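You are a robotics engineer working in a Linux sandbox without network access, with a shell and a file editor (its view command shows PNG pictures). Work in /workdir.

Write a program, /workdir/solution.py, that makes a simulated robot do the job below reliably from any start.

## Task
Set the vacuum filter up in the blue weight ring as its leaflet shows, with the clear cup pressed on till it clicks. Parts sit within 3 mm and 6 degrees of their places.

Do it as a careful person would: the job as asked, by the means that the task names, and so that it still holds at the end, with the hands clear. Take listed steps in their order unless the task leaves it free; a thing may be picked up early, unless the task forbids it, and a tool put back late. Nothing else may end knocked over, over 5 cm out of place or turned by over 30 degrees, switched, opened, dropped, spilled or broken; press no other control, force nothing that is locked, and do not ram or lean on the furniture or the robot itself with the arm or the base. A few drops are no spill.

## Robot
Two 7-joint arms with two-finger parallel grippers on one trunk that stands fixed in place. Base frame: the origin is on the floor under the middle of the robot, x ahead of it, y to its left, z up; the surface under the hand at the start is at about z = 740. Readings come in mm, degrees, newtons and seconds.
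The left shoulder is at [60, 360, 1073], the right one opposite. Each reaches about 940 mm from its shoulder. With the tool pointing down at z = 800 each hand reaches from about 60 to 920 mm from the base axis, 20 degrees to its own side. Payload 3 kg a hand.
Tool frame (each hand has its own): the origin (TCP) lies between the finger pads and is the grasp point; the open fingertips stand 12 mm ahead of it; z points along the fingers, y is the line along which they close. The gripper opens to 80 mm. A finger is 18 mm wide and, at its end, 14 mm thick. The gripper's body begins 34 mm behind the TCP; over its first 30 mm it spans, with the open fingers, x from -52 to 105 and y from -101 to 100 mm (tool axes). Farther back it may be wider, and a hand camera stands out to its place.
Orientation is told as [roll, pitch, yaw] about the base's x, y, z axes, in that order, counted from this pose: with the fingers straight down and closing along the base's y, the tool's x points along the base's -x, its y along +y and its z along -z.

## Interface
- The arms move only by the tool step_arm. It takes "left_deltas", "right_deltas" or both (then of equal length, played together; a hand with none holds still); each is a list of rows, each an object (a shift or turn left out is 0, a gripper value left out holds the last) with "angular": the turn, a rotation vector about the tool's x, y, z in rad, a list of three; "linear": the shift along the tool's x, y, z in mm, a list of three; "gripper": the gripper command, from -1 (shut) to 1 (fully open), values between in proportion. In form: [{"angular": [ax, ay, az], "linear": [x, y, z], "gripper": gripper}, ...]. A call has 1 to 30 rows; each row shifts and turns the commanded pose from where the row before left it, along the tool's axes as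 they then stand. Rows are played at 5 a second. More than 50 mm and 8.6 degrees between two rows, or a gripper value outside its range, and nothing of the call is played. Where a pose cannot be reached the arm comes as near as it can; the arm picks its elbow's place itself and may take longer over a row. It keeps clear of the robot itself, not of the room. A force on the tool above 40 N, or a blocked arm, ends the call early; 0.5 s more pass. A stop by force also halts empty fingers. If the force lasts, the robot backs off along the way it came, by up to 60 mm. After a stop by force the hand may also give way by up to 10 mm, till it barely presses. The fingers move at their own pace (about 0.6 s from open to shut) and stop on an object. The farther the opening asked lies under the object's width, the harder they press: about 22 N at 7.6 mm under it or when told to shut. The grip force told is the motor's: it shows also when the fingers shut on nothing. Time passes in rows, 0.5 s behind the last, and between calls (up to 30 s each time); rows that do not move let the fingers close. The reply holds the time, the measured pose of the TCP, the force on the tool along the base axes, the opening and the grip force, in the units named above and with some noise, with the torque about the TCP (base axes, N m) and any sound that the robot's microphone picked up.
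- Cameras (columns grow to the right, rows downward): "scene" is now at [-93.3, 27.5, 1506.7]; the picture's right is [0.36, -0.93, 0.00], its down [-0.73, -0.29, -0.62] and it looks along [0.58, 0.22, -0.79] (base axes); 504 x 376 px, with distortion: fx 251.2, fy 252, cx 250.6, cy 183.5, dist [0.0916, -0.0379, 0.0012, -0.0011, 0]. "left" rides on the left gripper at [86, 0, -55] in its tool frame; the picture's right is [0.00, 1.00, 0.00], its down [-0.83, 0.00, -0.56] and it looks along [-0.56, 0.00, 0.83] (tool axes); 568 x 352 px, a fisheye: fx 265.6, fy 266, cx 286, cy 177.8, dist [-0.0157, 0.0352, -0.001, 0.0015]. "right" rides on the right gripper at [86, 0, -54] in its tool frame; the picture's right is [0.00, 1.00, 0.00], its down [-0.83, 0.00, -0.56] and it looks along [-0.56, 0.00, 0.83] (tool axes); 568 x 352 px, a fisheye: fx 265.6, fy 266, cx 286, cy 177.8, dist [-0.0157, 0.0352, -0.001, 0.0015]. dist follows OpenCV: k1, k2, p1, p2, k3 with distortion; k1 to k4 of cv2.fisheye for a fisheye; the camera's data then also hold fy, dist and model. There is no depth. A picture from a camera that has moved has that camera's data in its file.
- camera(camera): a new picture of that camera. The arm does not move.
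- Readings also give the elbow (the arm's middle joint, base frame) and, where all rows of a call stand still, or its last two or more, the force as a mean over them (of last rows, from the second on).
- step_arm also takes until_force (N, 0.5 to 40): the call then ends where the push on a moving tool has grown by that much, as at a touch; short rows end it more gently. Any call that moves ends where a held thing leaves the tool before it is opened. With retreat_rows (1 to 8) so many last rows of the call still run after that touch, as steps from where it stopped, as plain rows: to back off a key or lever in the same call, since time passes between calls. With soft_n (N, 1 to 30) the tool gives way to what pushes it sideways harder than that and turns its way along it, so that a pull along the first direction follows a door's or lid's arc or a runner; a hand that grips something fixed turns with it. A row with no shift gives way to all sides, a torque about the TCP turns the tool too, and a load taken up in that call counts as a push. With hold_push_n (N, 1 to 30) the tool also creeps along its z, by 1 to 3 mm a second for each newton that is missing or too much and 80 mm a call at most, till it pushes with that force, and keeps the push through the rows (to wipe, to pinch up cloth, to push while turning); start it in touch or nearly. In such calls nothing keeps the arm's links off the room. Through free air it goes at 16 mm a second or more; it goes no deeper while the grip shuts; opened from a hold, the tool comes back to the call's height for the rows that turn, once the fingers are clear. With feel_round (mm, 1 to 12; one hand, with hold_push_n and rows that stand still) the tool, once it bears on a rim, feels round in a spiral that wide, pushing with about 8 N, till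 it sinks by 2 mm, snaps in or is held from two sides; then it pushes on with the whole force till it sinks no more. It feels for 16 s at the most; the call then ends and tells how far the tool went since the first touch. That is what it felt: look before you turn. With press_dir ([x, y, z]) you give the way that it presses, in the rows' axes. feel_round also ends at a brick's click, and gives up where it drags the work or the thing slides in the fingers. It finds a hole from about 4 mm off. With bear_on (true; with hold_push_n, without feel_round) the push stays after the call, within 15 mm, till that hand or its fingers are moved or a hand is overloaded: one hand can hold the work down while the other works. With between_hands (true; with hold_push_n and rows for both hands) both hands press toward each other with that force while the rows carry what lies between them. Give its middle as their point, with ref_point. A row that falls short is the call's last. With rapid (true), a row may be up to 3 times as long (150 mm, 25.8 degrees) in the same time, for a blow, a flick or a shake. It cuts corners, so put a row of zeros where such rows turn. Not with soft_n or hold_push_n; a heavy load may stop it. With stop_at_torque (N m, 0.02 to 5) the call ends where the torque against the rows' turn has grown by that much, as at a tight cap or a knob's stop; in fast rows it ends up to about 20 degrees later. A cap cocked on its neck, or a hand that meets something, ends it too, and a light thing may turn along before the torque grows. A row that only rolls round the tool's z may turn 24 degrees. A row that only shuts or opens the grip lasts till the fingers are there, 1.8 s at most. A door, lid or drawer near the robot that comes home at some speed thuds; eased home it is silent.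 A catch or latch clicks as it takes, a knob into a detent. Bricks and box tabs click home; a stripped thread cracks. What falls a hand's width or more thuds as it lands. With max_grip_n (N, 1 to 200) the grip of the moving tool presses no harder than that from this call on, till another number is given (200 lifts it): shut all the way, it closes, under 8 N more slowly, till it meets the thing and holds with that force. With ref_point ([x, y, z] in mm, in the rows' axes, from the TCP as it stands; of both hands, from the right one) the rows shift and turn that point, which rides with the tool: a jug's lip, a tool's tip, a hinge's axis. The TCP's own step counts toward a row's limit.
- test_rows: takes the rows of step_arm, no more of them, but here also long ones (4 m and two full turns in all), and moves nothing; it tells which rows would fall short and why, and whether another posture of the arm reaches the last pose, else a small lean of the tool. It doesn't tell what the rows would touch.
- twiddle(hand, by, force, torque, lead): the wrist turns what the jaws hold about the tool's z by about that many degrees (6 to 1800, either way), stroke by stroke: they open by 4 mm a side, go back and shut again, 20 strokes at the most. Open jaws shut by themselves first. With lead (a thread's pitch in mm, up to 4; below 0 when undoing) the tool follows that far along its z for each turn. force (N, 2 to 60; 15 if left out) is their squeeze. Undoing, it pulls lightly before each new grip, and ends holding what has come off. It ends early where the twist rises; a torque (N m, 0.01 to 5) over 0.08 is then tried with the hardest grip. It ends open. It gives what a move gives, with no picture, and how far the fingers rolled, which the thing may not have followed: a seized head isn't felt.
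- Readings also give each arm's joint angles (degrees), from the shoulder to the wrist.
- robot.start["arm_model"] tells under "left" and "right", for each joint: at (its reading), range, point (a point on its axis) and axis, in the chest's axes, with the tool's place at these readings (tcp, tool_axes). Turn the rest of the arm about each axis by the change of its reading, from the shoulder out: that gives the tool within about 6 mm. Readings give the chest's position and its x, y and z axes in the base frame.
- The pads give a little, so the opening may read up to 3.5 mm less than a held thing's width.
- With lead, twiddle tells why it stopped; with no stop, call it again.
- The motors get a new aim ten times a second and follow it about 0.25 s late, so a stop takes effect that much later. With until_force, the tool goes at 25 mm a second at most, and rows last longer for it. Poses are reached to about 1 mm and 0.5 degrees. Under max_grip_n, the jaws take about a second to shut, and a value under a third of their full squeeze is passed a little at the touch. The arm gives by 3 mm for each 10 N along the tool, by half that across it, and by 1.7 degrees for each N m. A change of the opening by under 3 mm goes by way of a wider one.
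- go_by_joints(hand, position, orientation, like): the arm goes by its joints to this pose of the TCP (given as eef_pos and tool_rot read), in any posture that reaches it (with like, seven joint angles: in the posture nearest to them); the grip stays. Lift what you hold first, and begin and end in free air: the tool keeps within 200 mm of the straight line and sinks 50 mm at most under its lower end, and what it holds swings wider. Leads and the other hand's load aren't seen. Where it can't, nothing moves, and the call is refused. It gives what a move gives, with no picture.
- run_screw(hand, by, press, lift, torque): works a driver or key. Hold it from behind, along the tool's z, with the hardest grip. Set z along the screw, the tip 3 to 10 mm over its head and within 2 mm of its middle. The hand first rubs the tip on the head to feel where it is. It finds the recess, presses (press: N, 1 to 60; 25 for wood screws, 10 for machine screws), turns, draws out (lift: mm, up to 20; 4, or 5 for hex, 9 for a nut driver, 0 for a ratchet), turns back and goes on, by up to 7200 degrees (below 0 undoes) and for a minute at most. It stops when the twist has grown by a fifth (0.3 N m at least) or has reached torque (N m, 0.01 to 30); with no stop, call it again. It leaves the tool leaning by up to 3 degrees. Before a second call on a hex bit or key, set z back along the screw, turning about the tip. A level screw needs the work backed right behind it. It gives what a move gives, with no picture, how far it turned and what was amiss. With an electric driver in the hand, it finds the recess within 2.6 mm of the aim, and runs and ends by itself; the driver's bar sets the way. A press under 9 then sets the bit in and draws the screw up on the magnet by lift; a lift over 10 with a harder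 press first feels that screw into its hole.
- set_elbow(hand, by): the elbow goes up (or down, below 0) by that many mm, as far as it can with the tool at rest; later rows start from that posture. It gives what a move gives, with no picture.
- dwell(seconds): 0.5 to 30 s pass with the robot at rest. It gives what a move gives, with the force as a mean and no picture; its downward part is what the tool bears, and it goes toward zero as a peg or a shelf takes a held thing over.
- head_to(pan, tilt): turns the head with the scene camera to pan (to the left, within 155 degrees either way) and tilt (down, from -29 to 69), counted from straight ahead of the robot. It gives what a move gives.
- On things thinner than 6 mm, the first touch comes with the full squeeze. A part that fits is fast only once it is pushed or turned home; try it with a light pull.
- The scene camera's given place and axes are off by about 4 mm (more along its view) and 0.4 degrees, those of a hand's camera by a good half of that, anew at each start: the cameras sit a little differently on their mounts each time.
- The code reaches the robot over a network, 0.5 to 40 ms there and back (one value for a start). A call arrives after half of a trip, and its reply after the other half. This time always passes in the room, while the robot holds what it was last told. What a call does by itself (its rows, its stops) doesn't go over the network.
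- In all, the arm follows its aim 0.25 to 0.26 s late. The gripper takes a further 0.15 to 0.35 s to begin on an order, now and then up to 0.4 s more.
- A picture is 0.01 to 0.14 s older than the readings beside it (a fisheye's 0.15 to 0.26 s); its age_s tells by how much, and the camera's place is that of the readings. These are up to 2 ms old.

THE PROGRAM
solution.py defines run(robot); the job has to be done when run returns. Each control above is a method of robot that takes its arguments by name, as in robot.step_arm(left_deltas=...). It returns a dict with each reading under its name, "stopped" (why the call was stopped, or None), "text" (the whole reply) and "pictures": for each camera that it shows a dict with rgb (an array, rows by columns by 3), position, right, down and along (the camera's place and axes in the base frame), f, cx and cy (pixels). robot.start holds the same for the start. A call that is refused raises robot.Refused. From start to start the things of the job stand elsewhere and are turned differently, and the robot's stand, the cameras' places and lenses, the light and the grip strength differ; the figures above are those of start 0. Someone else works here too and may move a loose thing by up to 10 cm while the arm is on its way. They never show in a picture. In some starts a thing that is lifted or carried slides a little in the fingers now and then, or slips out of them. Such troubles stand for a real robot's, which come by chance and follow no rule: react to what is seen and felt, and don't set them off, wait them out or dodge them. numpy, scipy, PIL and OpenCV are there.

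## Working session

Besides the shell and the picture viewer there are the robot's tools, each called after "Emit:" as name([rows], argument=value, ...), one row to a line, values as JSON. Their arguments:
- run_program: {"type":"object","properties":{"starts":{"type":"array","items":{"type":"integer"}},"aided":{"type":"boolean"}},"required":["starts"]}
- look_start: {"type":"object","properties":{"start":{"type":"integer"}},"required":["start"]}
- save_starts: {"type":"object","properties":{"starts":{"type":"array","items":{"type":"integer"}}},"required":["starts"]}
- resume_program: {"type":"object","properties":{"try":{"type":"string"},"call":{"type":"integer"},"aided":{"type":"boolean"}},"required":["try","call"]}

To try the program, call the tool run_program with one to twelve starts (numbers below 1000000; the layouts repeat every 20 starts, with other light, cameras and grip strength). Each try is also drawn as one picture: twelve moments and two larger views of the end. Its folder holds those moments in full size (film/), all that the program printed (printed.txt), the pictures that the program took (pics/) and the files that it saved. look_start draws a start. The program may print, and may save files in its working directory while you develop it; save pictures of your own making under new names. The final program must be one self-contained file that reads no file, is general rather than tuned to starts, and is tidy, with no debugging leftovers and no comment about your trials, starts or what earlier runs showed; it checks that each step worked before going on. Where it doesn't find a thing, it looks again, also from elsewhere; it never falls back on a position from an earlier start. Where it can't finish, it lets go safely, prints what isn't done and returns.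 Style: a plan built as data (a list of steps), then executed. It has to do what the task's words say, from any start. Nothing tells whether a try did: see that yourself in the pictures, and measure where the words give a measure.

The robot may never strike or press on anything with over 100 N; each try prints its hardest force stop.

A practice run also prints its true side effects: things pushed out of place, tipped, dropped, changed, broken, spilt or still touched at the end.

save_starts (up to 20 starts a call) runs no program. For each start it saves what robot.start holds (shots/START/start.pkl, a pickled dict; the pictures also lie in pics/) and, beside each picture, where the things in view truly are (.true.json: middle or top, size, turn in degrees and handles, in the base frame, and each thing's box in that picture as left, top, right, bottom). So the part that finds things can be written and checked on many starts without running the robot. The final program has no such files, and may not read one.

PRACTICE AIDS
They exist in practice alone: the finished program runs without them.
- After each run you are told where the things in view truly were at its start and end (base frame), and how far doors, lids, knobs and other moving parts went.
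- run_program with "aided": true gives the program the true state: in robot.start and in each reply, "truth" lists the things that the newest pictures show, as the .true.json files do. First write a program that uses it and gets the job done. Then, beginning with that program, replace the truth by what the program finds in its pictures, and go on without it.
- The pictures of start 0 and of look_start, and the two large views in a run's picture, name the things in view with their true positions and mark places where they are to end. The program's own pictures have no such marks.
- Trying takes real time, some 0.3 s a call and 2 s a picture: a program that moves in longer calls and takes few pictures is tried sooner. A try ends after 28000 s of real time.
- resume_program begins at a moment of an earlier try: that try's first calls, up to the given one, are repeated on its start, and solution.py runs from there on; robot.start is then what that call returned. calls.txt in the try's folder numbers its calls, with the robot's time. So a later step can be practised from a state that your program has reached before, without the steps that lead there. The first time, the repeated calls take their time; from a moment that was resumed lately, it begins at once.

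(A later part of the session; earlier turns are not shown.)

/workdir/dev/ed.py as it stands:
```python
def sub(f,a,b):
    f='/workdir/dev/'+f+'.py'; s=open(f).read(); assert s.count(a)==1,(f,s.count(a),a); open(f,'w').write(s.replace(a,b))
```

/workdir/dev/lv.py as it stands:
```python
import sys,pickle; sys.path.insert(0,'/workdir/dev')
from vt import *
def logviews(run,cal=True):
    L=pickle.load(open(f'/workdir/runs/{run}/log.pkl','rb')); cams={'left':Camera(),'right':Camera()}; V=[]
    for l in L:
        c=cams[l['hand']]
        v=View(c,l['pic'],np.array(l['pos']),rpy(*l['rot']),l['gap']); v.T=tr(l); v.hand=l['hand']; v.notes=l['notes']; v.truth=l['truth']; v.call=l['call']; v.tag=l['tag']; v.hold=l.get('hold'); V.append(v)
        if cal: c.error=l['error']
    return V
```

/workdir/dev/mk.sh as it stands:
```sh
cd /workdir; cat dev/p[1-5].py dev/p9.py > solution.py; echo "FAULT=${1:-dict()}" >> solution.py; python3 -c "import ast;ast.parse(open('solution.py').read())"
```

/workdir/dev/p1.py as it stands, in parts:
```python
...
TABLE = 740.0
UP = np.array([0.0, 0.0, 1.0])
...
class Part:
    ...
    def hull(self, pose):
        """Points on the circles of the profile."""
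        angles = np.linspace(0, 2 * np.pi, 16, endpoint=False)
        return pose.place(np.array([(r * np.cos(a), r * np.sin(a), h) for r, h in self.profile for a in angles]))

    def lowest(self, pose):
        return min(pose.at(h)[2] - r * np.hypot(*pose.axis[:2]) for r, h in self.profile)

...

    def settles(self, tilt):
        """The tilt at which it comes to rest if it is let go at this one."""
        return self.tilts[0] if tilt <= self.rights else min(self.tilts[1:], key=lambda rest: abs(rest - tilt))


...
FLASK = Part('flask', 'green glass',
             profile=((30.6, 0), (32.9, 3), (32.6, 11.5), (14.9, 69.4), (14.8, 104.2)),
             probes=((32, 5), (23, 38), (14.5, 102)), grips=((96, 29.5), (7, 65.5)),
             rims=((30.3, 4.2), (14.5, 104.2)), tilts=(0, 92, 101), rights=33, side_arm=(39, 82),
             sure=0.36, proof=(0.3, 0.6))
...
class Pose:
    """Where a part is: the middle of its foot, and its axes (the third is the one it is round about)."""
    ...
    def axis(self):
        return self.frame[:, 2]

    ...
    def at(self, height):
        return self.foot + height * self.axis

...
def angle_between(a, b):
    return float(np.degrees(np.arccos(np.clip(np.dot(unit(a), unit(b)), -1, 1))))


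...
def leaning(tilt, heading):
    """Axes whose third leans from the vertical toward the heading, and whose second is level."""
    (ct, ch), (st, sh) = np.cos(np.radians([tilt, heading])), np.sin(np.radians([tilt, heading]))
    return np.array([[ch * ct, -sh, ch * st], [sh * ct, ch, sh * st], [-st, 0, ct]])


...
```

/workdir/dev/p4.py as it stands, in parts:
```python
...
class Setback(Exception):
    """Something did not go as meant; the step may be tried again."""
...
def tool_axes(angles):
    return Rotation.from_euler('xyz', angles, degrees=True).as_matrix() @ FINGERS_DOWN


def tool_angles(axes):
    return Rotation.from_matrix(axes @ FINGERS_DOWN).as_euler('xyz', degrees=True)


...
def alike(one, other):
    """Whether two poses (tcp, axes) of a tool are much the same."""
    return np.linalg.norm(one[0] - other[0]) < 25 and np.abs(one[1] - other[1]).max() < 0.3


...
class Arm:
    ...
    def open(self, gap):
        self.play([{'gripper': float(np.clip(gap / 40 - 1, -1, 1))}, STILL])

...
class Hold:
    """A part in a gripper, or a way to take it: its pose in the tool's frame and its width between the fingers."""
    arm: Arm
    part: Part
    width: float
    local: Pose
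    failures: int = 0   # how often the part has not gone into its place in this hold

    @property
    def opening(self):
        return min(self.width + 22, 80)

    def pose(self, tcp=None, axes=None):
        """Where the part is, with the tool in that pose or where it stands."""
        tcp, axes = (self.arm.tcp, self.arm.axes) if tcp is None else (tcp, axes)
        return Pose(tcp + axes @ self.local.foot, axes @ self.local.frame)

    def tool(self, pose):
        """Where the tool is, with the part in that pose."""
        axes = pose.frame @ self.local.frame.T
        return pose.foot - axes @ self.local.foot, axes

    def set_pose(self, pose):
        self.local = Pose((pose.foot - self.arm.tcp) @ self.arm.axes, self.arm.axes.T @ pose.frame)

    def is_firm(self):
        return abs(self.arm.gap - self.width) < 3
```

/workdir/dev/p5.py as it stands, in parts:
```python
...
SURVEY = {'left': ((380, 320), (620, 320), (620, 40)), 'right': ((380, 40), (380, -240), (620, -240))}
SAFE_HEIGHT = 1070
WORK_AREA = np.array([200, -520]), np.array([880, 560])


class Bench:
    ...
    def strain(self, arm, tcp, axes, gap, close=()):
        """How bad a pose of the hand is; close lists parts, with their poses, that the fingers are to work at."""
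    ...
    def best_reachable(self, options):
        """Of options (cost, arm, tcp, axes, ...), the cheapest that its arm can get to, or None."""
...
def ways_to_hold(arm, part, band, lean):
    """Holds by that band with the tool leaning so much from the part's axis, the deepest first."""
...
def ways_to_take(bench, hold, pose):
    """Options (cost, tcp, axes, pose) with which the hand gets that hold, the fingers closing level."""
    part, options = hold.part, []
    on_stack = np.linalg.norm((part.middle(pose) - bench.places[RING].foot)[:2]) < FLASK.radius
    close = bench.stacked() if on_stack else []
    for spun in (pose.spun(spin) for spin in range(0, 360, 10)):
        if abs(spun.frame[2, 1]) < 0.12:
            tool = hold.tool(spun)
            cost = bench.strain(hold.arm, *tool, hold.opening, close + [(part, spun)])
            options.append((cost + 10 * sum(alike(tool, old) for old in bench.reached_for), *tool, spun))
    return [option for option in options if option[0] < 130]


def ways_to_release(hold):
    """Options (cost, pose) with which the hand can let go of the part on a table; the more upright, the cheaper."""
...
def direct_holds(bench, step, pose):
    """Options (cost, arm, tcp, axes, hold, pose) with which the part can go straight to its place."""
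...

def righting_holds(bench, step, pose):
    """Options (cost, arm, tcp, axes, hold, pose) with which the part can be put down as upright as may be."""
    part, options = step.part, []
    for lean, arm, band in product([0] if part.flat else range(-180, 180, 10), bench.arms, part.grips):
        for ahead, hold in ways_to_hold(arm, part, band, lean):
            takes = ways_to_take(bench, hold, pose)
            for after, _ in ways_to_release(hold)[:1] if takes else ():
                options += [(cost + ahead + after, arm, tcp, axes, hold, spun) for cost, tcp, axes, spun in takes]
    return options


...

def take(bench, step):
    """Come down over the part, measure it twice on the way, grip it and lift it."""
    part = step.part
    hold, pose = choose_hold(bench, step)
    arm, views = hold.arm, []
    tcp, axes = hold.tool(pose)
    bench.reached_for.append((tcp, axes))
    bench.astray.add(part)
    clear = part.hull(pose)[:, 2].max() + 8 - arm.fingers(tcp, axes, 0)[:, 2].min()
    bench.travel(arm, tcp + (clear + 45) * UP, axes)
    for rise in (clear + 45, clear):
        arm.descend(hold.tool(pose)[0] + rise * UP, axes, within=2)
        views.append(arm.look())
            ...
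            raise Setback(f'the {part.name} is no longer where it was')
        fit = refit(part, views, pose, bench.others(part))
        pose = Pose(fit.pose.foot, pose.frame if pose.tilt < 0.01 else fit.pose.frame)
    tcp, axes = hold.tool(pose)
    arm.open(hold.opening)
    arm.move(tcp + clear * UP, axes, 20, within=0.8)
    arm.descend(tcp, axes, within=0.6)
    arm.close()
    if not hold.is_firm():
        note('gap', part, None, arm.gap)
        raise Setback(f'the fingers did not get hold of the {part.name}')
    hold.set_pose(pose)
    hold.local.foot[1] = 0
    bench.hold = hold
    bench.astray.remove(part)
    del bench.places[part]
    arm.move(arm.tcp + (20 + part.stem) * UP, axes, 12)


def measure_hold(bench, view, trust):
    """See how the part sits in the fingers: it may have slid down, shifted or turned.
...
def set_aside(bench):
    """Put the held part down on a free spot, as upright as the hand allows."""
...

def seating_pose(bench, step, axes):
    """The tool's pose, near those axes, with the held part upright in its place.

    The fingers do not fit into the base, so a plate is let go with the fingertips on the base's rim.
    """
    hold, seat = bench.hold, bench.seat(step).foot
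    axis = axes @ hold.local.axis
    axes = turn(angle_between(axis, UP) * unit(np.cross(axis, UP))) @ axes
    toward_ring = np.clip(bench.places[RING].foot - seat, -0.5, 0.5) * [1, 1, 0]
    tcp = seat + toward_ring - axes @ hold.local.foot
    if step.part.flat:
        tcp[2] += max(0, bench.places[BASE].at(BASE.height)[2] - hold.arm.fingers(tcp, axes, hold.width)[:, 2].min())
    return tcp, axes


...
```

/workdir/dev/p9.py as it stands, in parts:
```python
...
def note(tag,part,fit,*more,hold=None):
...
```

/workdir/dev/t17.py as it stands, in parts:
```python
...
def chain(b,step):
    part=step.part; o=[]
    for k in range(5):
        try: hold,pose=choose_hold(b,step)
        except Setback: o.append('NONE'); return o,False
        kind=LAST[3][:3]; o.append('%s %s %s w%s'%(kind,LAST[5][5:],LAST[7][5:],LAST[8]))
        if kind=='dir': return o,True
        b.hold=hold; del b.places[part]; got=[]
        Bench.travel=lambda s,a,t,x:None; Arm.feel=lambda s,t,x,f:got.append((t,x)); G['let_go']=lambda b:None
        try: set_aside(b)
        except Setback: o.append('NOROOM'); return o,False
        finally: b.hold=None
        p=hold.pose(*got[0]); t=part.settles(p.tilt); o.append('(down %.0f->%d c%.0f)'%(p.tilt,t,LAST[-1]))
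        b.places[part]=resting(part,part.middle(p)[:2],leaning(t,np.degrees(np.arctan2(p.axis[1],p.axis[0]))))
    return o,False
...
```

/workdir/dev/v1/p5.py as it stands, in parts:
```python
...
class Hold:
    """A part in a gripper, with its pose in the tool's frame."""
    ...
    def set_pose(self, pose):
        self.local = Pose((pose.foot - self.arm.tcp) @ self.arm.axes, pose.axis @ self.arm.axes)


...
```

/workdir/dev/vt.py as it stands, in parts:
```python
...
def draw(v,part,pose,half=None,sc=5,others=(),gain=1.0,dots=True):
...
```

```bash
cd /workdir && for s in 63 41 48 54; do echo == $s; grep -E 'INJECT|held thing|setback|identify|aside|grasp.*flask|look.*flask|down.*flask|placed.*flask|thud|crash' runs/026_start$s/notes.txt | cut -c1-190 | head -22; done; cd dev; cat > x.py <<'E'
import sys; sys.path.insert(0,'/workdir/dev')
from lv import *
V=logviews('026_start63'); ims=[]
for i,v in enumerate(V):
    for n in v.notes:
        if n[0]=='identify' and len(ims)<2:
            ims.append(np.hstack([draw(w,FLASK,Pose(n[2],n[3]),gain=1.5,half=90) for w in V[i-2:i+1]]))
cv2.imwrite('/workdir/x.png',np.vstack(ims)[...,::-1])
E
python3 x.py
```

```text
== 63
  62 v13  grasp    flask       direct_holds right cost 3.5 [ 0.  0. 50.] lean 0 29.5
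  67 v14  look     flask       sup 0.62/314 foot [424.4 102.8 740. ] tilt 0.0 err [-0.4  0.   0.1] ttilt 0
  71 v15  look     flask       sup 0.68/379 foot [424.7 103.5 740. ] tilt 0.0 err [-0.2  0.7  0.1] ttilt 0
   INJECT drop flask [529.1, -19.3, 885.6] []
   [call 84 t 138] [] the held thing left the tool [383.2, 501.8, 1076.8] [529.1, -19.3, 885.5]
  84 v15  setback              the right hand has lost what it held
 111 v20  identify flask       sup 0.20/818 foot [536.1 -39.6 774.4] tilt 101.0 err [ -5.4  21.1 -18.5] ttilt 105 at [541.5 -41.4] share 0.24
 137 v26  identify flask       sup 0.12/830 foot [326.6 139.1 740. ] tilt 0.0 err [-251.3  235.6    9.1] ttilt 105 at [336.5 118.5] share 0.01
 149 v29  identify flask       sup 0.16/943 foot [317.4 -94.6 740. ] tilt 0.0 err [-260.5    1.9    9.1] ttilt 105 at [329. -89.] share 0.19
 190 v38  identify flask       sup 0.53/1206 foot [554.6 -52.5 799.5] tilt 105.1 err [ 0.6 -0.2  3. ] ttilt 105 at [ 592.5 -105. ] share 0.44
 206 v41  identify flask       sup 0.14/1086 foot [ 379.  -489.4  773. ] tilt 92.0 err [-152.6 -416.7  -11.8] ttilt 105 at [ 392.5 -492.5] share 0.00
 218 v44  identify flask       sup 0.15/878 foot [ 557.4 -133.8  774.4] tilt 101.0 err [-32.4 -87.1 -18.5] ttilt 105 at [ 520.  -207.5] share 0.00
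 234 v47  identify flask       sup 0.21/921 foot [ 428.2 -194.5  774.4] tilt 101.0 err [-99.7 -87.4 -18.5] ttilt 105 at [ 450. -200.] share 0.00
 234 v47  setback              the flask is not to be found
 263 v52  identify flask       sup 0.23/663 foot [592.6 -88.6 774.4] tilt 101.0 err [-23.3  42.2 -18.5] ttilt 105 at [541.5 -41.4] share 0.17
 289 v58  identify flask       sup 0.18/937 foot [317.8 -93.4 740. ] tilt 0.0 err [-260.2    3.1    9.1] ttilt 105 at [329.  -86.5] share 0.19
 301 v61  identify flask       sup 0.24/659 foot [586.8 -93.5 774.4] tilt 101.0 err [-23.8  42.4 -18.5] ttilt 105 at [536.5 -29. ] share 0.19
 337 v70  identify flask       sup 0.11/1097 foot [251.7  72.8 773. ] tilt 92.0 err [-336.7  220.3  -11.8] ttilt 105 at [212.5 105. ] share 0.01
 349 v73  identify flask       sup 0.10/816 foot [327.6 138.  740. ] tilt 0.0 err [-250.4  234.5    9.1] ttilt 105 at [320.  137.5] share 0.02
 367 v76  identify flask       sup 0.23/1001 foot [352.7 498.1 774.4] tilt 101.0 err [-238.1  545.1  -18.5] ttilt 105 at [335.  472.5] share 0.00
 385 v79  identify flask       sup 0.19/873 foot [ 683.  -127.1  774.4] tilt 101.0 err [153.1 -13.  -18.5] ttilt 105 at [ 697.5 -122.5] share 0.01
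 385 v79  setback              the flask is not to be found
== 41
  62 v13  grasp    flask       direct_holds right cost 3.5 [ 0.  0. 50.] lean 0 29.5
  68 v14  look     flask       sup 0.69/322 foot [413.5 105.2 740. ] tilt 0.0 err [-0.6 -0.1  0.1] ttilt 0
  72 v15  look     flask       sup 0.74/391 foot [413.9 105.5 740. ] tilt 0.0 err [-0.2  0.2  0.1] ttilt 0
   INJECT drop flask [480.5, 18.5, 888.3] []
   [call 84 t 138] [] the held thing left the tool [378.6, 495.9, 1082.1] [480.5, 18.5, 888.3]
  84 v15  setback              the right hand has lost what it held
 125 v23  identify flask       sup 0.20/598 foot [527.9 -10.9 774.4] tilt 101.0 err [ -99.3 -148.9    1.5] ttilt 100 at [515.  -51.8] share 0.00
 139 v26  identify flask       sup 0.37/1115 foot [620.7 140.7 774.4] tilt 101.0 err [1.  1.7 1.5] ttilt 100 at [625.  125.7] share 0.94
 143 v26  grasp    flask       righting_holds left cost 78.8 [  0.  31. -94.] lean 70 29.5
 148 v27  look     flask       sup 0.53/399 foot [620.4 139.3 774.4] tilt 101.0 err [0.9 0.3 1.5] ttilt 100
 151 v28  look     flask       sup 0.49/466 foot [620.1 138.5 774.4] tilt 101.0 err [ 0.6 -0.5  1.5] ttilt 100
 171 v29  down     flask       off [ 0.4  0.2 11.5] True clicks 0 force [-0.4, 1.0, 0.5]
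 187 v31  down     flask       off [0.2 0.4 0.5] True clicks 0 force [-0.5, 0.5, -1.3]
 191 v32  placed   flask       sup 0.61/183 foot [514.4 -57.4 749.3] tilt 0.7 err [-0.7 -2.4  1.3] ttilt 0 true [515.1 -54.4 800. ] off [-0.6 -1.7  1.2]
 327 v49  setback              the cup is no longer where it was
 375 v57  identify cup         sup 0.78/968 foot [ 332.1 -129.4  740. ] tilt 0.0 err [ 0.1 -0.4  0.2] ttilt 0 at [ 333.7 -129.2] share 0.85
== 48
  59 v13  grasp    flask       direct_holds left cost 3.6 [ -0.   0. -30.] lean 0 29.5
  64 v14  look     flask       sup 0.63/309 foot [664.5   4.3 740. ] tilt 0.0 err [ 0.1 -0.2  0.1] ttilt 0
  67 v15  look     flask       sup 0.71/370 foot [665.4   4.1 740. ] tilt 0.0 err [ 1.  -0.5  0.1] ttilt 0
   INJECT drop flask [564.8, -33.7, 885.9] []
   [call 75 t 122] [] the held thing left the tool [564.5, -33.6, 885.7] [382.3, -498.4, 1078.2]
  75 v15  setback              the left hand has lost what it held
 114 v23  identify flask       sup 0.31/1088 foot [592.  -33.2 774.4] tilt 101.0 err [ 0.1 -1.9 -1.5] ttilt 100 at [607.1 -25.8] share 0.94
 118 v23  grasp    flask       righting_holds right cost 100.8 [0. 1. 7.] lean 100 65.5
 123 v24  look     flask       sup 0.05/468 foot [592.9 -33.9 774.4] tilt 101.0 err [  7.9 -21.    1.5] ttilt 100
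 123 v24  setback              the flask is no longer where it was
 162 v32  identify flask       sup 0.50/1133 foot [598.4  30.4 774.4] tilt 101.0 err [-0.2 -1.2  1.5] ttilt 100 at [610.3  18.1] share 0.90
 163 v32  grasp    flask       direct_holds right cost 19.8 [ -0.  41. -44.] lean 60 29.5
 167 v33  look     flask       sup 0.47/374 foot [599.6  31.4 774.4] tilt 101.0 err [ 1.  -0.1  1.5] ttilt 100
 171 v34  look     flask       sup 0.36/463 foot [597.5  29.3 774.4] tilt 101.0 err [ 0.1 -1.   1.5] ttilt 100
 171 v34  setback              the flask is no longer where it was
 210 v42  identify flask       sup 0.49/1151 foot [598.6  30.7 774.4] tilt 101.0 err [ 0.5 -0.3  1.5] ttilt 100 at [610.2  17.3] share 0.91
 211 v42  grasp    flask       righting_holds right cost 22.2 [  0.  31. -43.] lean 70 29.5
 215 v43  look     flask       sup 0.53/396 foot [599.3  31.6 774.4] tilt 101.0 err [0.8 0.2 1.5] ttilt 100
 218 v44  look     flask       sup 0.47/468 foot [598.8  31.5 774.4] tilt 101.0 err [0.3 0.1 1.5] ttilt 100
 243 v45  down     flask       off [-0.1  0.1  0.5] True clicks 0 force [-0.2, 0.2, -0.1]
 247 v46  placed   flask       sup 0.62/174 foot [488.5 -51.7 748.7] tilt 2.5 err [ 1.7 -2.1  0.7] ttilt 0 true [489.  -49.5 800. ] off [ 0.8 -1.6  0.6]
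== 54
  59 v13  grasp    flask       direct_holds left cost 3.5 [ -0.   0. -40.] lean 0 29.5
  63 v14  look     flask       sup 0.69/313 foot [470.7  45.  740. ] tilt 0.0 err [ 0.1 -0.1  0.1] ttilt 0
  66 v15  look     flask       sup 0.67/382 foot [471.4  44.3 740. ] tilt 0.0 err [ 0.8 -0.7  0.1] ttilt 0
   INJECT drop flask [431.9, -58.9, 885.2] []
   [call 75 t 124] [] the held thing left the tool [431.9, -58.9, 885.2] [379.0, -500.5, 1080.1]
  75 v15  setback              the left hand has lost what it held
 115 v23  identify flask       sup 0.45/1108 foot [506.2 -47.8 774.4] tilt 101.0 err [-0.4  3.5 -1.5] ttilt 100 at [517.  -26.4] share 0.92
 119 v23  grasp    flask       righting_holds right cost 43.7 [-0. 31. 70.] lean 70 29.5
 124 v24  look     flask       sup 0.52/383 foot [508.7 -50.5 774.4] tilt 101.0 err [ 0.5  1.4 -1.5] ttilt 100
 128 v25  look     flask       sup 0.56/468 foot [508.1 -50.1 774.4] tilt 101.0 err [ 0.2  1.7 -1.5] ttilt 100
   [call 138 t 252] [] stopped in row 1 (right hand): the held thing left the tool; the comma [382.9, 498.7, 1078.4] [539.2, 42.9, 895.0]
 138 v25  setback              the right hand has lost what it held
 177 v33  identify flask       sup 0.41/1109 foot [583.4 -30.7 774.4] tilt 101.0 err [1.  0.3 1.5] ttilt 100 at [581.5 -10.9] share 0.86
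 181 v33  grasp    flask       righting_holds left cost 143.1 [  0. -21. -88.] lean 80 65.5
 186 v34  look     flask       sup 0.39/337 foot [582.7 -31.8 774.4] tilt 101.0 err [ 0.3 -0.8  1.5] ttilt 100
 189 v35  look     flask       sup 0.47/348 foot [581.9 -30.  774.4] tilt 101.0 err [-0.1  1.   1.5] ttilt 100
 196 v35  aside    flask       [481.2  18.1 768.9] tilt 30 [  -0.   50. -120.] 25.084396988224558
 228 v41  identify flask       sup 0.51/936 foot [481.4  20.7 740. ] tilt 0.0 err [-0.1 -0.5  0.1] ttilt 0 at [482.4  22.5] share 0.91
 229 v41  grasp    flask       direct_holds left cost 3.5 [ -0.   0. -40.] lean 0 29.5
 233 v42  look     flask       sup 0.68/314 foot [481.2  21.  740. ] tilt 0.0 err [-0.3 -0.2  0.1] ttilt 0
 236 v43  look     flask       sup 0.70/380 foot [481.7  20.5 740. ] tilt 0.0 err [ 0.2 -0.6  0.1] ttilt 0
 257 v44  down     flask       off [0.1 0.4 0.2] True clicks 0 force [0.1, -1.1, 1.3]
```

```bash
cd /workdir && grep -h -B1 'no longer where' runs/02*/notes.txt | grep -E 'look|target' | cut -c1-110; grep -h 'look  *\(flask\|cup\)' runs/02*/notes.txt | sed 's/.*look *\([a-z]*\) *sup \([0-9.]*\).*/\1 \2/' | sort | awk '{a[$1]=a[$1]" "$2} END{for(k in a) print k,a[k]}' | cut -c1-200; cd dev; python3 - <<'E'
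from ed import sub
sub('p1',"sure=0.36, proof=(0.3, 0.6))","sure=0.3, proof=(0.28, 0.15))")
E
sh mk.sh "dict(drop={'bung':1,'lid':1},where=(0.1,0.9),seed=1)"
```

```text
 241 v36  look     cup         sup 0.00/319 foot [613.  139.9 740. ] tilt 0.0 err [-21.   72.9   0.2] ttilt 0
  61 v14  look     flask       sup 0.09/310 foot [375.6 -54.4 740. ] tilt 0.0 err [-48.9  46.7   0.1] ttilt 0
  94 v18  look     bung        sup 0.06/131 foot [ 573.2 -144.8  740. ] tilt 0.0 err [83.2 58.2  0.5] ttilt 0
  58 v14  look     flask       sup 0.04/310 foot [679.6  51.6 740. ] tilt 0.0 err [-62.5  -6.9   0.1] ttilt 0
 327 v49  look     cup         sup 0.01/334 foot [331.2 -44.9 740. ] tilt 0.0 err [-0.8 84.1  0.2] ttilt 0
 123 v24  look     flask       sup 0.05/468 foot [592.9 -33.9 774.4] tilt 101.0 err [  7.9 -21.    1.5] ttilt 
 171 v34  look     flask       sup 0.36/463 foot [597.5  29.3 774.4] tilt 101.0 err [ 0.1 -1.   1.5] ttilt 100
flask  0.04 0.05 0.09 0.36 0.39 0.47 0.47 0.47 0.49 0.52 0.53 0.53 0.56 0.60 0.61 0.62 0.63 0.63 0.63 0.63 0.64 0.64 0.65 0.66 0.67 0.67 0.67 0.67 0.67 0.67 0.68 0.68 0.68 0.68 0.69 0.69 0.69 0.70 0.7
cup  0.00 0.01 0.78 0.78 0.81 0.81 0.82 0.82 0.83 0.83 0.84 0.84 0.85 0.85 0.86 0.86 0.86 0.86 0.86 0.86 0.87 0.87 0.88 0.88 0.88 0.89 0.89 0.89 0.90 0.92
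```

Emit:
run_program(starts=[60,67,55], aided=true)

```text
start 60: the program ran to its end; ended at 699 s after 424 calls; force stops 0; side effects: none; picture: runs/027_start60/film.png
truly, at the start (base frame, mm): flask weight ring middle [508.0, 156.0, 753.0], turned -25.0 degrees; side-arm flask middle [679.0, 49.0, 792.0], turned -92.0 degrees; rubber bung middle [430.0, 353.0, 751.0], turned -78.0 degrees; funnel base middle [625.0, -52.0, 776.0], turned -91.0 degrees; sieve plate middle [547.0, -50.0, 792.0], turned -91.0 degrees; filter disc middle [472.0, -49.0, 793.0], turned -91.0 degrees; funnel lid middle [366.0, 199.0, 753.0], turned 107.0 degrees; funnel cup middle [653.0, 155.0, 774.0], turned 59.0 degrees; funnel stand middle [547.0, -50.0, 765.0], turned -91.0 degrees; exhaust poppet middle [526.0, 430.0, 757.0], turned -90.0 degrees; exhaust cap middle [430.0, 560.0, 755.0], turned -90.0 degrees; pump vane middle [575.0, 430.0, 771.0], turned -90.0 degrees; tails jar middle [520.0, -175.0, 761.0], turned -90.0 degrees; drive coupling middle [495.0, 540.0, 750.0], turned -90.0 degrees; pump vane middle [622.0, 430.0, 771.0], turned -90.0 degrees; rotor stand middle [600.0, 430.0, 753.0], turned -90.0 degrees
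truly, at the end (base frame, mm): flask weight ring middle [508.0, 156.0, 753.0], turned -25.0 degrees; side-arm flask middle [508.0, 153.0, 800.0], turned -92.0 degrees; rubber bung middle [508.0, 156.0, 849.0], turned -107.0 degrees; funnel base middle [509.0, 156.0, 861.0], turned -81.0 degrees; filter disc middle [509.0, 157.0, 891.0], turned -82.0 degrees; funnel lid middle [508.0, 156.0, 956.0], turned 129.0 degrees; funnel cup middle [509.0, 156.0, 916.0], turned 119.0 degrees; brown carton left bottom flap middle [428.0, -495.0, 748.0], turned to 0.0 degrees (shut 90.0, open 0.0); brown carton front bottom flap middle [424.0, -525.0, 742.0], turned to 0.0 degrees (shut 90.0, open 0.0); drive coupling middle [495.0, 540.0, 750.0], turned -90.0 degrees; exhaust poppet middle [526.0, 430.0, 757.0], turned -90.0 degrees; brown carton left wall middle [515.0, -495.0, 748.0], turned to 2.0 degrees (shut 90.0, open 0.0); brown carton middle [515.0, -525.0, 742.0], turned -90.0 degrees; pump vane middle [575.0, 430.0, 771.0], turned -90.0 degrees; brown carton back bottom flap middle [424.0, -675.0, 751.0], turned to 0.0 degrees (shut 90.0, open 0.0); heads jar middle [490.0, -335.0, 761.0], turned -90.0 degrees
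truly, parts that move: brown carton left bottom flap turns from 90 (shut) to 0 (open) degrees: 0 at the start, 0 to 0 on the way, 0 at the end; brown carton front bottom flap turns from 90 (shut) to 0 (open) degrees: 0 at the start, 0 to 0 on the way, 0 at the end; brown carton left wall turns from 90 (shut) to 0 (open) degrees: 2 at the start, 2 to 2 on the way, 2 at the end; brown carton back bottom flap turns from 90 (shut) to 0 (open) degrees: 0 at the start, 0 to 0 on the way, 0 at the end
Setback: the left hand has lost what it held
Setback: the right hand has lost what it held
The vacuum filter is set up.

start 67: the program ran to its end; ended at 350 s after 188 calls; force stops 0; side effects: none; picture: runs/027_start67/film.png
truly, at the start (base frame, mm): flask weight ring middle [609.0, 42.0, 753.0], turned -10.0 degrees; side-arm flask middle [744.0, 168.0, 792.0], turned 81.0 degrees; rubber bung middle [483.0, 148.0, 751.0], turned 13.0 degrees; funnel base middle [635.0, -128.0, 776.0], turned -92.0 degrees; sieve plate middle [557.0, -126.0, 792.0], turned -92.0 degrees; filter disc middle [482.0, -124.0, 793.0], turned -92.0 degrees; funnel lid middle [539.0, 278.0, 753.0], turned 12.0 degrees; funnel cup middle [594.0, 174.0, 774.0], turned -34.0 degrees; funnel stand middle [557.0, -126.0, 765.0], turned -92.0 degrees; tails jar middle [570.0, -225.0, 761.0], turned -90.0 degrees; exhaust poppet middle [576.0, 380.0, 757.0], turned -90.0 degrees; shipping label middle [665.0, -350.0, 815.0], turned -90.0 degrees; pump vane middle [625.0, 380.0, 771.0], turned -90.0 degrees; main jar middle [540.0, -305.0, 761.0], turned -90.0 degrees; pump vane middle [672.0, 380.0, 771.0], turned -90.0 degrees; exhaust cap middle [480.0, 510.0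, 755.0], turned -90.0 degrees
truly, at the end (base frame, mm): flask weight ring middle [609.0, 42.0, 753.0], turned -10.0 degrees; side-arm flask middle [609.0, 44.0, 800.0], turned 72.0 degrees; rubber bung middle [532.0, 109.0, 754.0], turned 11.0 degrees; funnel base middle [635.0, -128.0, 776.0], turned -92.0 degrees; sieve plate middle [557.0, -126.0, 792.0], turned -92.0 degrees; filter disc middle [482.0, -124.0, 793.0], turned -92.0 degrees; funnel lid middle [539.0, 278.0, 753.0], turned 12.0 degrees; funnel cup middle [594.0, 174.0, 774.0], turned -34.0 degrees; exhaust cap middle [480.0, 510.0, 755.0], turned -90.0 degrees; brown carton left bottom flap middle [478.0, -545.0, 748.0], turned to 0.0 degrees (shut 90.0, open 0.0); inlet strainer middle [480.0, 590.0, 752.0], turned -90.0 degrees; brown carton front bottom flap middle [474.0, -575.0, 742.0], turned to 0.0 degrees (shut 90.0, open 0.0); drive coupling middle [545.0, 490.0, 750.0], turned -90.0 degrees; cold pack middle [455.0, -340.0, 751.0], turned -90.0 degrees; brass thumb nut middle [545.0, 555.0, 748.0], turned -90.0 degrees; heads jar middle [540.0, -385.0, 761.0], turned -90.0 degrees
truly, parts that move: brown carton left bottom flap turns from 90 (shut) to 0 (open) degrees: 0 at the start, 0 to 0 on the way, 0 at the end; brown carton front bottom flap turns from 90 (shut) to 0 (open) degrees: 0 at the start, 0 to 0 on the way, 0 at the end; brown carton left wall turns from 90 (shut) to 0 (open) degrees: 2 at the start, 2 to 2 on the way, 2 at the end
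Setback: the left hand has lost what it held
Setback: no hand gets at the bung
Setback: no hand gets at the bung
Setback: no hand gets at the bung
Not in place: bung, funnel base, sieve, filter disc, cup, lid

start 55: the program ran to its end; ended at 332 s after 183 calls; force stops 0; side effects: none; picture: runs/027_start55/film.png
truly, at the start (base frame, mm): flask weight ring middle [372.0, 24.0, 753.0], turned 88.0 degrees; side-arm flask middle [537.0, 244.0, 792.0], turned -87.0 degrees; rubber bung middle [607.0, -58.0, 751.0], turned -176.0 degrees; funnel base middle [510.0, -132.0, 776.0], turned -91.0 degrees; sieve plate middle [432.0, -130.0, 792.0], turned -91.0 degrees; filter disc middle [357.0, -129.0, 793.0], turned -91.0 degrees; funnel lid middle [399.0, 145.0, 753.0], turned 48.0 degrees; funnel cup middle [524.0, 36.0, 774.0], turned -22.0 degrees; shipping label middle [515.0, -350.0, 815.0], turned -90.0 degrees; label feeder middle [541.0, -350.0, 777.0], turned -90.0 degrees; pump vane middle [475.0, 380.0, 771.0], turned -90.0 degrees; pump vane middle [522.0, 380.0, 771.0], turned -90.0 degrees; slotted rotor middle [574.0, 380.0, 782.0], turned -90.0 degrees; exhaust poppet middle [426.0, 380.0, 757.0], turned -90.0 degrees; rotor stand middle [500.0, 380.0, 753.0], turned -90.0 degrees; tails jar middle [420.0, -225.0, 761.0], turned -90.0 degrees
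truly, at the end (base frame, mm): flask weight ring middle [372.0, 24.0, 753.0], turned 88.0 degrees; side-arm flask middle [371.0, 21.0, 800.0], turned -107.0 degrees; rubber bung middle [491.0, 4.0, 759.0], turned -53.0 degrees; funnel base middle [510.0, -132.0, 776.0], turned -91.0 degrees; sieve plate middle [432.0, -130.0, 792.0], turned -91.0 degrees; filter disc middle [357.0, -129.0, 793.0], turned -91.0 degrees; funnel lid middle [399.0, 145.0, 753.0], turned 48.0 degrees; funnel cup middle [524.0, 36.0, 774.0], turned -21.0 degrees; exhaust cap middle [330.0, 510.0, 755.0], turned -90.0 degrees; drive coupling middle [395.0, 490.0, 750.0], turned -90.0 degrees; shipping label middle [515.0, -350.0, 815.0], turned -90.0 degrees; brass thumb nut middle [395.0, 555.0, 748.0], turned -90.0 degrees; brown carton left wall middle [415.0, -545.0, 748.0], turned to 2.0 degrees (shut 90.0, open 0.0); brown carton left bottom flap middle [328.0, -545.0, 748.0], turned to 0.0 degrees (shut 90.0, open 0.0); heads jar middle [390.0, -385.0, 761.0], turned -90.0 degrees; inlet strainer middle [330.0, 590.0, 752.0], turned -90.0 degrees
truly, parts that move: brown carton left wall turns from 90 (shut) to 0 (open) degrees: 2 at the start, 2 to 2 on the way, 2 at the end; brown carton left bottom flap turns from 90 (shut) to 0 (open) degrees: 0 at the start, 0 to 0 on the way, 0 at the end; brown carton front bottom flap turns from 90 (shut) to 0 (open) degrees: 0 at the start, 0 to 0 on the way, 0 at the end; brown carton left top flap turns from 90 (shut) to 0 (open) degrees: 0 at the start, 0 to 0 on the way, 0 at the end
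Setback: the right hand has lost what it held
Setback: no hand gets at the bung
Setback: no hand gets at the bung
Setback: no hand gets at the bung
Not in place: bung, funnel base, sieve, filter disc, cup, lid
```

```bash
cd /workdir/dev && python3 - <<'E'
from ed import sub
s=open('p5.py').read()
a=s.index("def righting_holds"); b=s.index("    arm, views = hold.arm, []")
s=s[:a]+'''def righting_holds(bench, part, pose):
    """Options (cost, arm, tcp, axes, hold, pose) with which the part can be put down as upright as may be."""
    options = []
    for lean, arm, band in product([0] if part.flat else range(-180, 180, 10), bench.arms, part.grips):
        for ahead, hold in ways_to_hold(arm, part, band, lean):
            takes = ways_to_take(bench, hold, pose)
            for after, _ in ways_to_release(hold)[:1] if takes else ():
                options += [(cost + ahead + after, arm, tcp, axes, hold, spun) for cost, tcp, axes, spun in takes]
    return options


def rough_holds(bench, part, pose):
    """Options (cost, arm, tcp, axes, hold, pose) with which a lying part can at least be taken somewhere else."""
    options, middle = [], part.middle(pose)
    for arm, pitch, yaw in product(bench.arms, (-20, -10, 0, 15, 30), range(0, 360, 15)) if pose.tilt > 20 else ():
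        axes = tool_axes([0, pitch, yaw])
        across = (part.hull(pose) - middle) @ axes[:, 1]
        tcp = np.r_[middle[:2], max(middle[2], TABLE + 17)] + (across.min() + across.max()) / 2 * axes[:, 1]
        hold = Hold(arm, part, np.ptp(across), Pose((pose.foot - tcp) @ axes, axes.T @ pose.frame), rough=True)
        cost = bench.strain(arm, tcp, axes, hold.opening, [(part, pose)]) if hold.width < 68 else np.inf
        if cost < MOST_STRAIN:
            options.append((cost + pose.tilt + 30, arm, tcp, axes, hold, pose))
    return options


def choose_hold(bench, step):
    """The best hold on the part, and the part's pose as that hold counts it; or None."""
    part, pose = step.part, step.part.plain(bench.places[step.part])
    fallen = part.settles(pose.tilt) != part.tilts[0]
    option = bench.best_reachable([option for option in direct_holds(bench, step, pose) if option[0] < 30 or not fallen])
    DIRECT = option is not None
    option = option or bench.best_reachable(righting_holds(bench, part, pose) + rough_holds(bench, part, pose))
    if option: note('grasp', part, None, 'direct_holds' if DIRECT else 'rough_holds' if option[4].rough else 'righting_holds', option[1].side, 'cost %.1f' % option[0], tool_angles(option[3]).round(), 'lean %.0f' % angle_between(option[4].local.axis, -UP), round(option[4].width, 1))
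    return option and option[4:]


def take(bench, hold, pose):
    """Come down over the part, measure it twice on the way, grip it and lift it."""
    part = hold.part
'''+s[b:]
a=s.index("def seating_pose")
s=s[:a]+'''def make_room(bench, part):
    """Put the nearest of the loose parts that stand around this one somewhere else."""
    middle = part.middle(bench.places[part])
    gaps = {other: np.linalg.norm(other.middle(pose) - middle) - other.radius for other, pose in bench.places.items()
            if other is not part and other not in bench.stack and other.lowest(pose) < TABLE + 3}
    for other in sorted((other for other in gaps if gaps[other] < 110), key=gaps.get):
        option = bench.best_reachable(righting_holds(bench, other, other.plain(bench.places[other])))
        if option:
            note('aside', other, None, 'to make room', option[0])
            take(bench, *option[4:])
            set_aside(bench)
            return
    raise Setback(f'no hand gets at the {part.name}')


'''+s[a:]
open('p5.py','w').write(s)
sub('p5',"""    if not hold.is_firm():
        note('gap', part, None, arm.gap)
        raise Setback(f'the fingers did not get hold of the {part.name}')
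    hold.set_pose(pose)
    hold.local.foot[1] = 0
""","""    hold.set_pose(pose)
    if hold.rough:
        hold.width = max(arm.gap, 10)
    else:
        hold.local.foot[1] = 0
    if not hold.is_firm():
        note('gap', part, None, arm.gap)
        raise Setback(f'the fingers did not get hold of the {part.name}')
""")
sub('p5',"        take(bench, step)\n","""        chosen = choose_hold(bench, step)
        if chosen is None:
            make_room(bench, part)
            return
        take(bench, *chosen)
""")
sub('p5',"if option[0] < 130]","if option[0] < MOST_STRAIN]")
sub('p5',"SAFE_HEIGHT = 1070\n","SAFE_HEIGHT = 1070\nMOST_STRAIN = 130\n")
sub('p4',"    failures: int = 0   # how","    rough: bool = False  # pinched anyhow, so that the part may turn in the fingers\n    failures: int = 0    # how")
sub('p1',"""    def settles(self, tilt):""","""    def plain(self, pose):
        \"\"\"The same pose with a level second axis, and with a plate counted as lying on its foot.\"\"\"
        if self.flat and pose.tilt > 90:
            pose = Pose(pose.at(self.height), -pose.frame)
        return Pose(pose.foot, leaning(pose.tilt, np.degrees(np.arctan2(pose.axis[1], pose.axis[0]))))

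    def settles(self, tilt):""")
s=open('t17.py').read()
s=s.replace("""        try: hold,pose=choose_hold(b,step)
        except Setback: o.append('NONE'); return o,False
""","""        c=choose_hold(b,step)
        if c is None: o.append('NONE near %s'%[(p.name,int(np.linalg.norm(q.foot[:2]-b.places[part].foot[:2]))) for p,q in b.places.items() if p is not part and np.linalg.norm(q.foot[:2]-b.places[part].foot[:2])<130]); return o,False
        hold,pose=c
""").replace("LAST[3][:3]","LAST[3][:4]").replace("kind=='dir'","kind=='dire'")
open('t17.py','w').write(s)
E
(timeout 560 python3 t17.py 1 'bung,funnel base' ../runs/020_* > /tmp/a.txt &  timeout 560 python3 t17.py 2 'sieve,filter disc,cup,lid' ../runs/020_start5[1457] ../runs/019_start41 > /tmp/b.txt; wait); cat /tmp/a.txt /tmp/b.txt | cut -c1-200
```

```text
ok   start48 bung tilt 180 [ 683. -179.] righ 111.5 140 w19.5 (down 110->90 c107) dire 11.6 60 w35.5 7s
ok   start48 bung tilt 180 [ 632. -130.] righ 110.0 160 w19.5 (down 120->90 c111) dire 11.0 60 w35.5 8s
ok   start48 funnel base tilt 180 [ 697. -188.] righ 90.5 140 w9.8 (down 80->62 c96) dire 6.5 30 w58.5 13s
ok   start48 funnel base tilt 62 [ 753. -256.] dire 52.1 60 w58.5 0s
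ok   start51 bung tilt 90 [386. 261.] righ 111.2 70 w35.5 (down 20->0 c25) dire 3.8 0 w35.5 5s
ok   start51 bung tilt 90 [341. 169.] righ 103.5 110 w35.5 (down 90->90 c101) dire 13.4 60 w35.5 5s
ok   start51 funnel base tilt 62 [369. -41.] dire 5.5 30 w58.5 1s
ok   start51 funnel base tilt 180 [459. 195.] righ 90.6 110 w9.8 (down 80->62 c83) dire 7.8 40 w58.5 16s
ok   start54 bung tilt 90 [ 533. -187.] righ 99.8 100 w35.5 (down 60->60 c65) dire 8.4 40 w35.5 6s
ok   start54 bung tilt 60 [ 577. -175.] righ 31.6 70 w35.5 (down 20->0 c20) dire 3.6 0 w35.5 5s
ok   start54 funnel base tilt 62 [ 563. -297.] dire 73.1 30 w58.5 1s
ok   start54 funnel base tilt 180 [ 458. -187.] righ 96.5 110 w9.8 (down 80->62 c96) dire 20.8 60 w58.5 17s
FAIL start55 bung tilt 180 [438. -44.] NONE near [('weight ring', 95), ('flask', 95), ('funnel base', 113), ('sieve', 86), ('filter disc', 117), ('cup', 117)] 4s
FAIL start55 bung tilt 90 [391. -50.] NONE near [('weight ring', 87), ('flask', 87), ('sieve', 79), ('filter disc', 76)] 1s
ok   start55 funnel base tilt 180 [478. -32.] righ 116.7 170 w9.8 (down 130->111 c133) righ 68.4 110 w58.5 (down 60->62 c71) dire 13.3 40 w58.5 24s
FAIL start55 funnel base tilt 62 [495. -45.] NONE near [('weight ring', 116), ('flask', 116), ('bung', 116), ('sieve', 96), ('cup', 94)] 2s
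ok   start57 bung tilt 60 [586.  59.] dire 12.1 50 w35.5 2s
ok   start57 bung tilt 90 [501. 190.] roug 170.5 86 w29.7 (down 86->90 c96) dire 11.2 60 w35.5 4s
ok   start57 funnel base tilt 111 [606. -56.] righ 71.8 90 w58.5 (down 70->62 c70) dire 8.1 50 w58.5 9s
ok   start57 funnel base tilt 111 [474. -96.] dire 12.5 60 w58.5 0s
ok   start58 bung tilt 180 [519. 229.] righ 108.8 160 w19.5 (down 110->90 c111) dire 17.4 60 w35.5 9s
ok   start58 bung tilt 90 [496. 110.] righ 80.0 120 w35.5 (down 70->60 c86) dire 9.4 20 w35.5 5s
ok   start58 funnel base tilt 111 [755. -51.] roug 142.8 119 w58.0 (down 111->111 c122) righ 68.5 90 w58.5 (down 70->62 c74) dire 6.7 40 w58.5 11s
FAIL start58 funnel base tilt 62 [636.   8.] NONE near [('weight ring', 123), ('flask', 123), ('sieve', 70), ('filter disc', 126), ('cup', 107), ('bung', 123)] 1s
ok   start59 bung tilt 180 [470. 287.] righ 117.1 140 w19.5 (down 110->90 c113) righ 69.5 100 w35.5 (down 60->60 c72) dire 14.8 50 w35.5 13s
ok   start59 bung tilt 90 [457. 194.] roug 129.4 83 w35.3 (down 63->60 c81) dire 5.7 20 w35.5 4s
FAIL start59 funnel base tilt 180 [619. -74.] righ 90.6 140 w9.8 (down 80->62 c93) righ 69.0 110 w58.5 (down 60->62 c75) righ 69.0 110 w58.5 (down 60->62 c75) righ 69.0 110 w58.5 (down 60->62 c75) rig
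FAIL start59 funnel base tilt 180 [515.  10.] righ 100.4 140 w9.8 (down 80->62 c93) righ 69.0 110 w58.5 (down 60->62 c75) righ 69.0 110 w58.5 (down 60->62 c75) righ 69.0 110 w58.5 (down 60->62 c75) ri
ok   start51 sieve tilt 0 [ 410. -130.] dire 31.8 10 w43 1s
ok   start51 sieve tilt 0 [427.  -4.] dire 13.7 0 w43 0s
ok   start51 filter disc tilt 0 [330. -70.] dire 10.8 0 w43 0s
ok   start51 filter disc tilt 0 [ 452. -115.] dire 57.3 10 w43 1s
ok   start51 cup tilt 180 [561. -22.] righ 101.5 160 w59.5 (down 110->96 c110) righ 27.5 80 w48.5 (down 30->0 c36) dire 3.5 0 w48.5 28s
ok   start51 cup tilt 180 [419. -26.] righ 101.6 160 w59.5 (down 110->96 c110) righ 27.5 80 w48.5 (down 30->0 c36) dire 3.5 0 w48.5 31s
ok   start51 lid tilt 138 [555.  28.] righ 85.0 90 w40.5 (down 60->0 c50) dire 3.9 0 w15 8s
ok   start51 lid tilt 180 [592.  87.] righ 142.9 160 w53.5 (down 140->138 c144) righ 99.0 120 w53.5 (down 60->0 c48) dire 3.9 0 w15 23s
ok   start54 sieve tilt 0 [ 323. -209.] dire 39.7 10 w43 1s
ok   start54 sieve tilt 0 [ 493. -169.] dire 25.8 0 w43 1s
ok   start54 filter disc tilt 0 [ 495. -131.] dire 31.3 10 w43 1s
ok   start54 filter disc tilt 0 [495. -38.] dire 14.2 0 w43 0s
ok   start54 cup tilt 180 [340.  38.] righ 101.6 160 w59.5 (down 100->96 c103) dire 13.0 60 w48.5 22s
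ok   start54 cup tilt 180 [361.  -1.] righ 101.6 160 w59.5 (down 100->96 c105) dire 24.4 60 w48.5 21s
ok   start54 lid tilt 180 [495. 121.] righ 142.6 140 w53.5 (down 140->138 c143) righ 41.0 110 w40.5 (down 60->0 c35) dire 3.9 0 w15 25s
ok   start54 lid tilt 138 [ 534. -135.] righ 142.7 110 w40.5 (down 140->138 c142) righ 41.0 110 w40.5 (down 60->0 c38) dire 3.6 0 w15 14s
FAIL start55 sieve tilt 0 [395. -61.] NONE near [('weight ring', 87), ('flask', 87), ('bung', 87), ('funnel base', 87), ('filter disc', 78)] 1s
FAIL start55 sieve tilt 0 [418. -69.] NONE near [('weight ring', 104), ('flask', 104), ('bung', 104), ('funnel base', 104), ('filter disc', 85)] 1s
ok   start55 filter disc tilt 0 [450. -68.] dire 47.2 0 w43 1s
ok   start55 filter disc tilt 0 [417. -71.] dire 50.3 0 w43 1s
ok   start55 cup tilt 96 [484. -68.] righ 139.1 100 w59.5 (down 100->96 c102) righ 29.9 70 w48.5 (down 30->0 c20) dire 3.5 0 w48.5 11s
ok   start55 cup tilt 96 [505.  66.] righ 101.9 130 w59.5 (down 100->96 c102) dire 17.6 60 w48.5 5s
ok   start55 lid tilt 138 [380. 141.] righ 42.2 110 w40.5 (down 60->0 c37) dire 4.1 0 w15 7s
ok   start55 lid tilt 138 [431. 133.] righ 143.1 150 w53.5 (down 140->138 c143) righ 42.0 90 w53.5 (down 60->0 c35) dire 4.1 0 w15 14s
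ok   start57 sieve tilt 0 [454. -57.] dire 29.3 10 w43 1s
ok   start57 sieve tilt 0 [465. -67.] dire 18.2 0 w43 1s
ok   start57 filter disc tilt 0 [517.   2.] dire 11.5 0 w43 0s
ok   start57 filter disc tilt 0 [ 453. -120.] dire 61.7 10 w43 1s
ok   start57 cup tilt 180 [393. -27.] righ 101.6 160 w59.5 (down 110->96 c111) dire 19.9 60 w48.5 18s
ok   start57 cup tilt 180 [361.   1.] righ 101.7 160 w59.5 (down 110->96 c111) dire 19.9 60 w48.5 16s
ok   start57 lid tilt 180 [281. -13.] righ 142.5 160 w53.5 (down 140->138 c146) righ 50.0 90 w40.5 (down 60->0 c47) dire 3.5 0 w15 40s
ok   start57 lid tilt 180 [436. 180.] righ 197.9 170 w40.5 (down 140->138 c144) righ 103.5 120 w53.5 (down 60->0 c47) dire 3.5 0 w15 23s
ok   start41 sieve tilt 0 [ 387. -133.] dire 20.7 0 w43 1s
FAIL start41 sieve tilt 0 [ 517. -150.] NONE near [('weight ring', 95), ('flask', 95), ('bung', 95), ('funnel base', 95), ('filter disc', 125)] 2s
ok   start41 filter disc tilt 0 [ 419. -203.] dire 28.0 10 w43 1s
ok   start41 filter disc tilt 0 [ 516. -166.] dire 46.5 0 w43 2s
ok   start41 cup tilt 180 [368. -27.] righ 101.6 160 w59.5 (down 100->96 c100) dire 11.4 50 w48.5 26s
ok   start41 cup tilt 96 [ 316. -102.] dire 11.4 50 w48.5 1s
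ok   start41 lid tilt 180 [426. 113.] righ 142.5 160 w53.5 (down 140->138 c140) righ 40.7 110 w40.5 (down 60->0 c32) dire 3.5 0 w15 26s
ok   start41 lid tilt 180 [364.  -6.] righ 142.5 180 w53.5 (down 140->138 c139) righ 40.7 110 w40.5 (down 60->0 c32) dire 3.5 0 w15 25s
```

```bash
cd /workdir/dev && python3 - <<'E'
from ed import sub
sub('p5',"""    def travel(self, arm, tcp, axes):""","""    def staleness(self, tcp, axes):
        \"\"\"A cost that keeps the hands from trying the same thing over and over.\"\"\"
        return 10 * sum(alike((tcp, axes), old) for old in self.reached_for)

    def travel(self, arm, tcp, axes):""")
sub('p5',"cost + 10 * sum(alike(tool, old) for old in bench.reached_for), *tool","cost + bench.staleness(*tool), *tool")
sub('p5',"""            options.append((crowding + cost + bench.strain(hold.arm, *tool, hold.opening), hold.arm, *tool))
""","""            strain = bench.strain(hold.arm, *tool, hold.opening) + bench.staleness(*tool)
            options.append((crowding + cost + strain, hold.arm, *tool))
""")
E
sh mk.sh "dict(drop={'bung':1,'lid':1},where=(0.1,0.9),seed=1)"; cat > sum.sh <<'E'
for d in "$@"; do echo "== $d"; grep -E 'INJECT|held thing|setback|identify|aside|centre|gap  |righting|rough|lean [1-9][0-9]|thud|crash|Error|File' $d/notes.txt | cut -c1-${W:-170} | head -${N:-30}; done
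E
```

```text
(no output)
```

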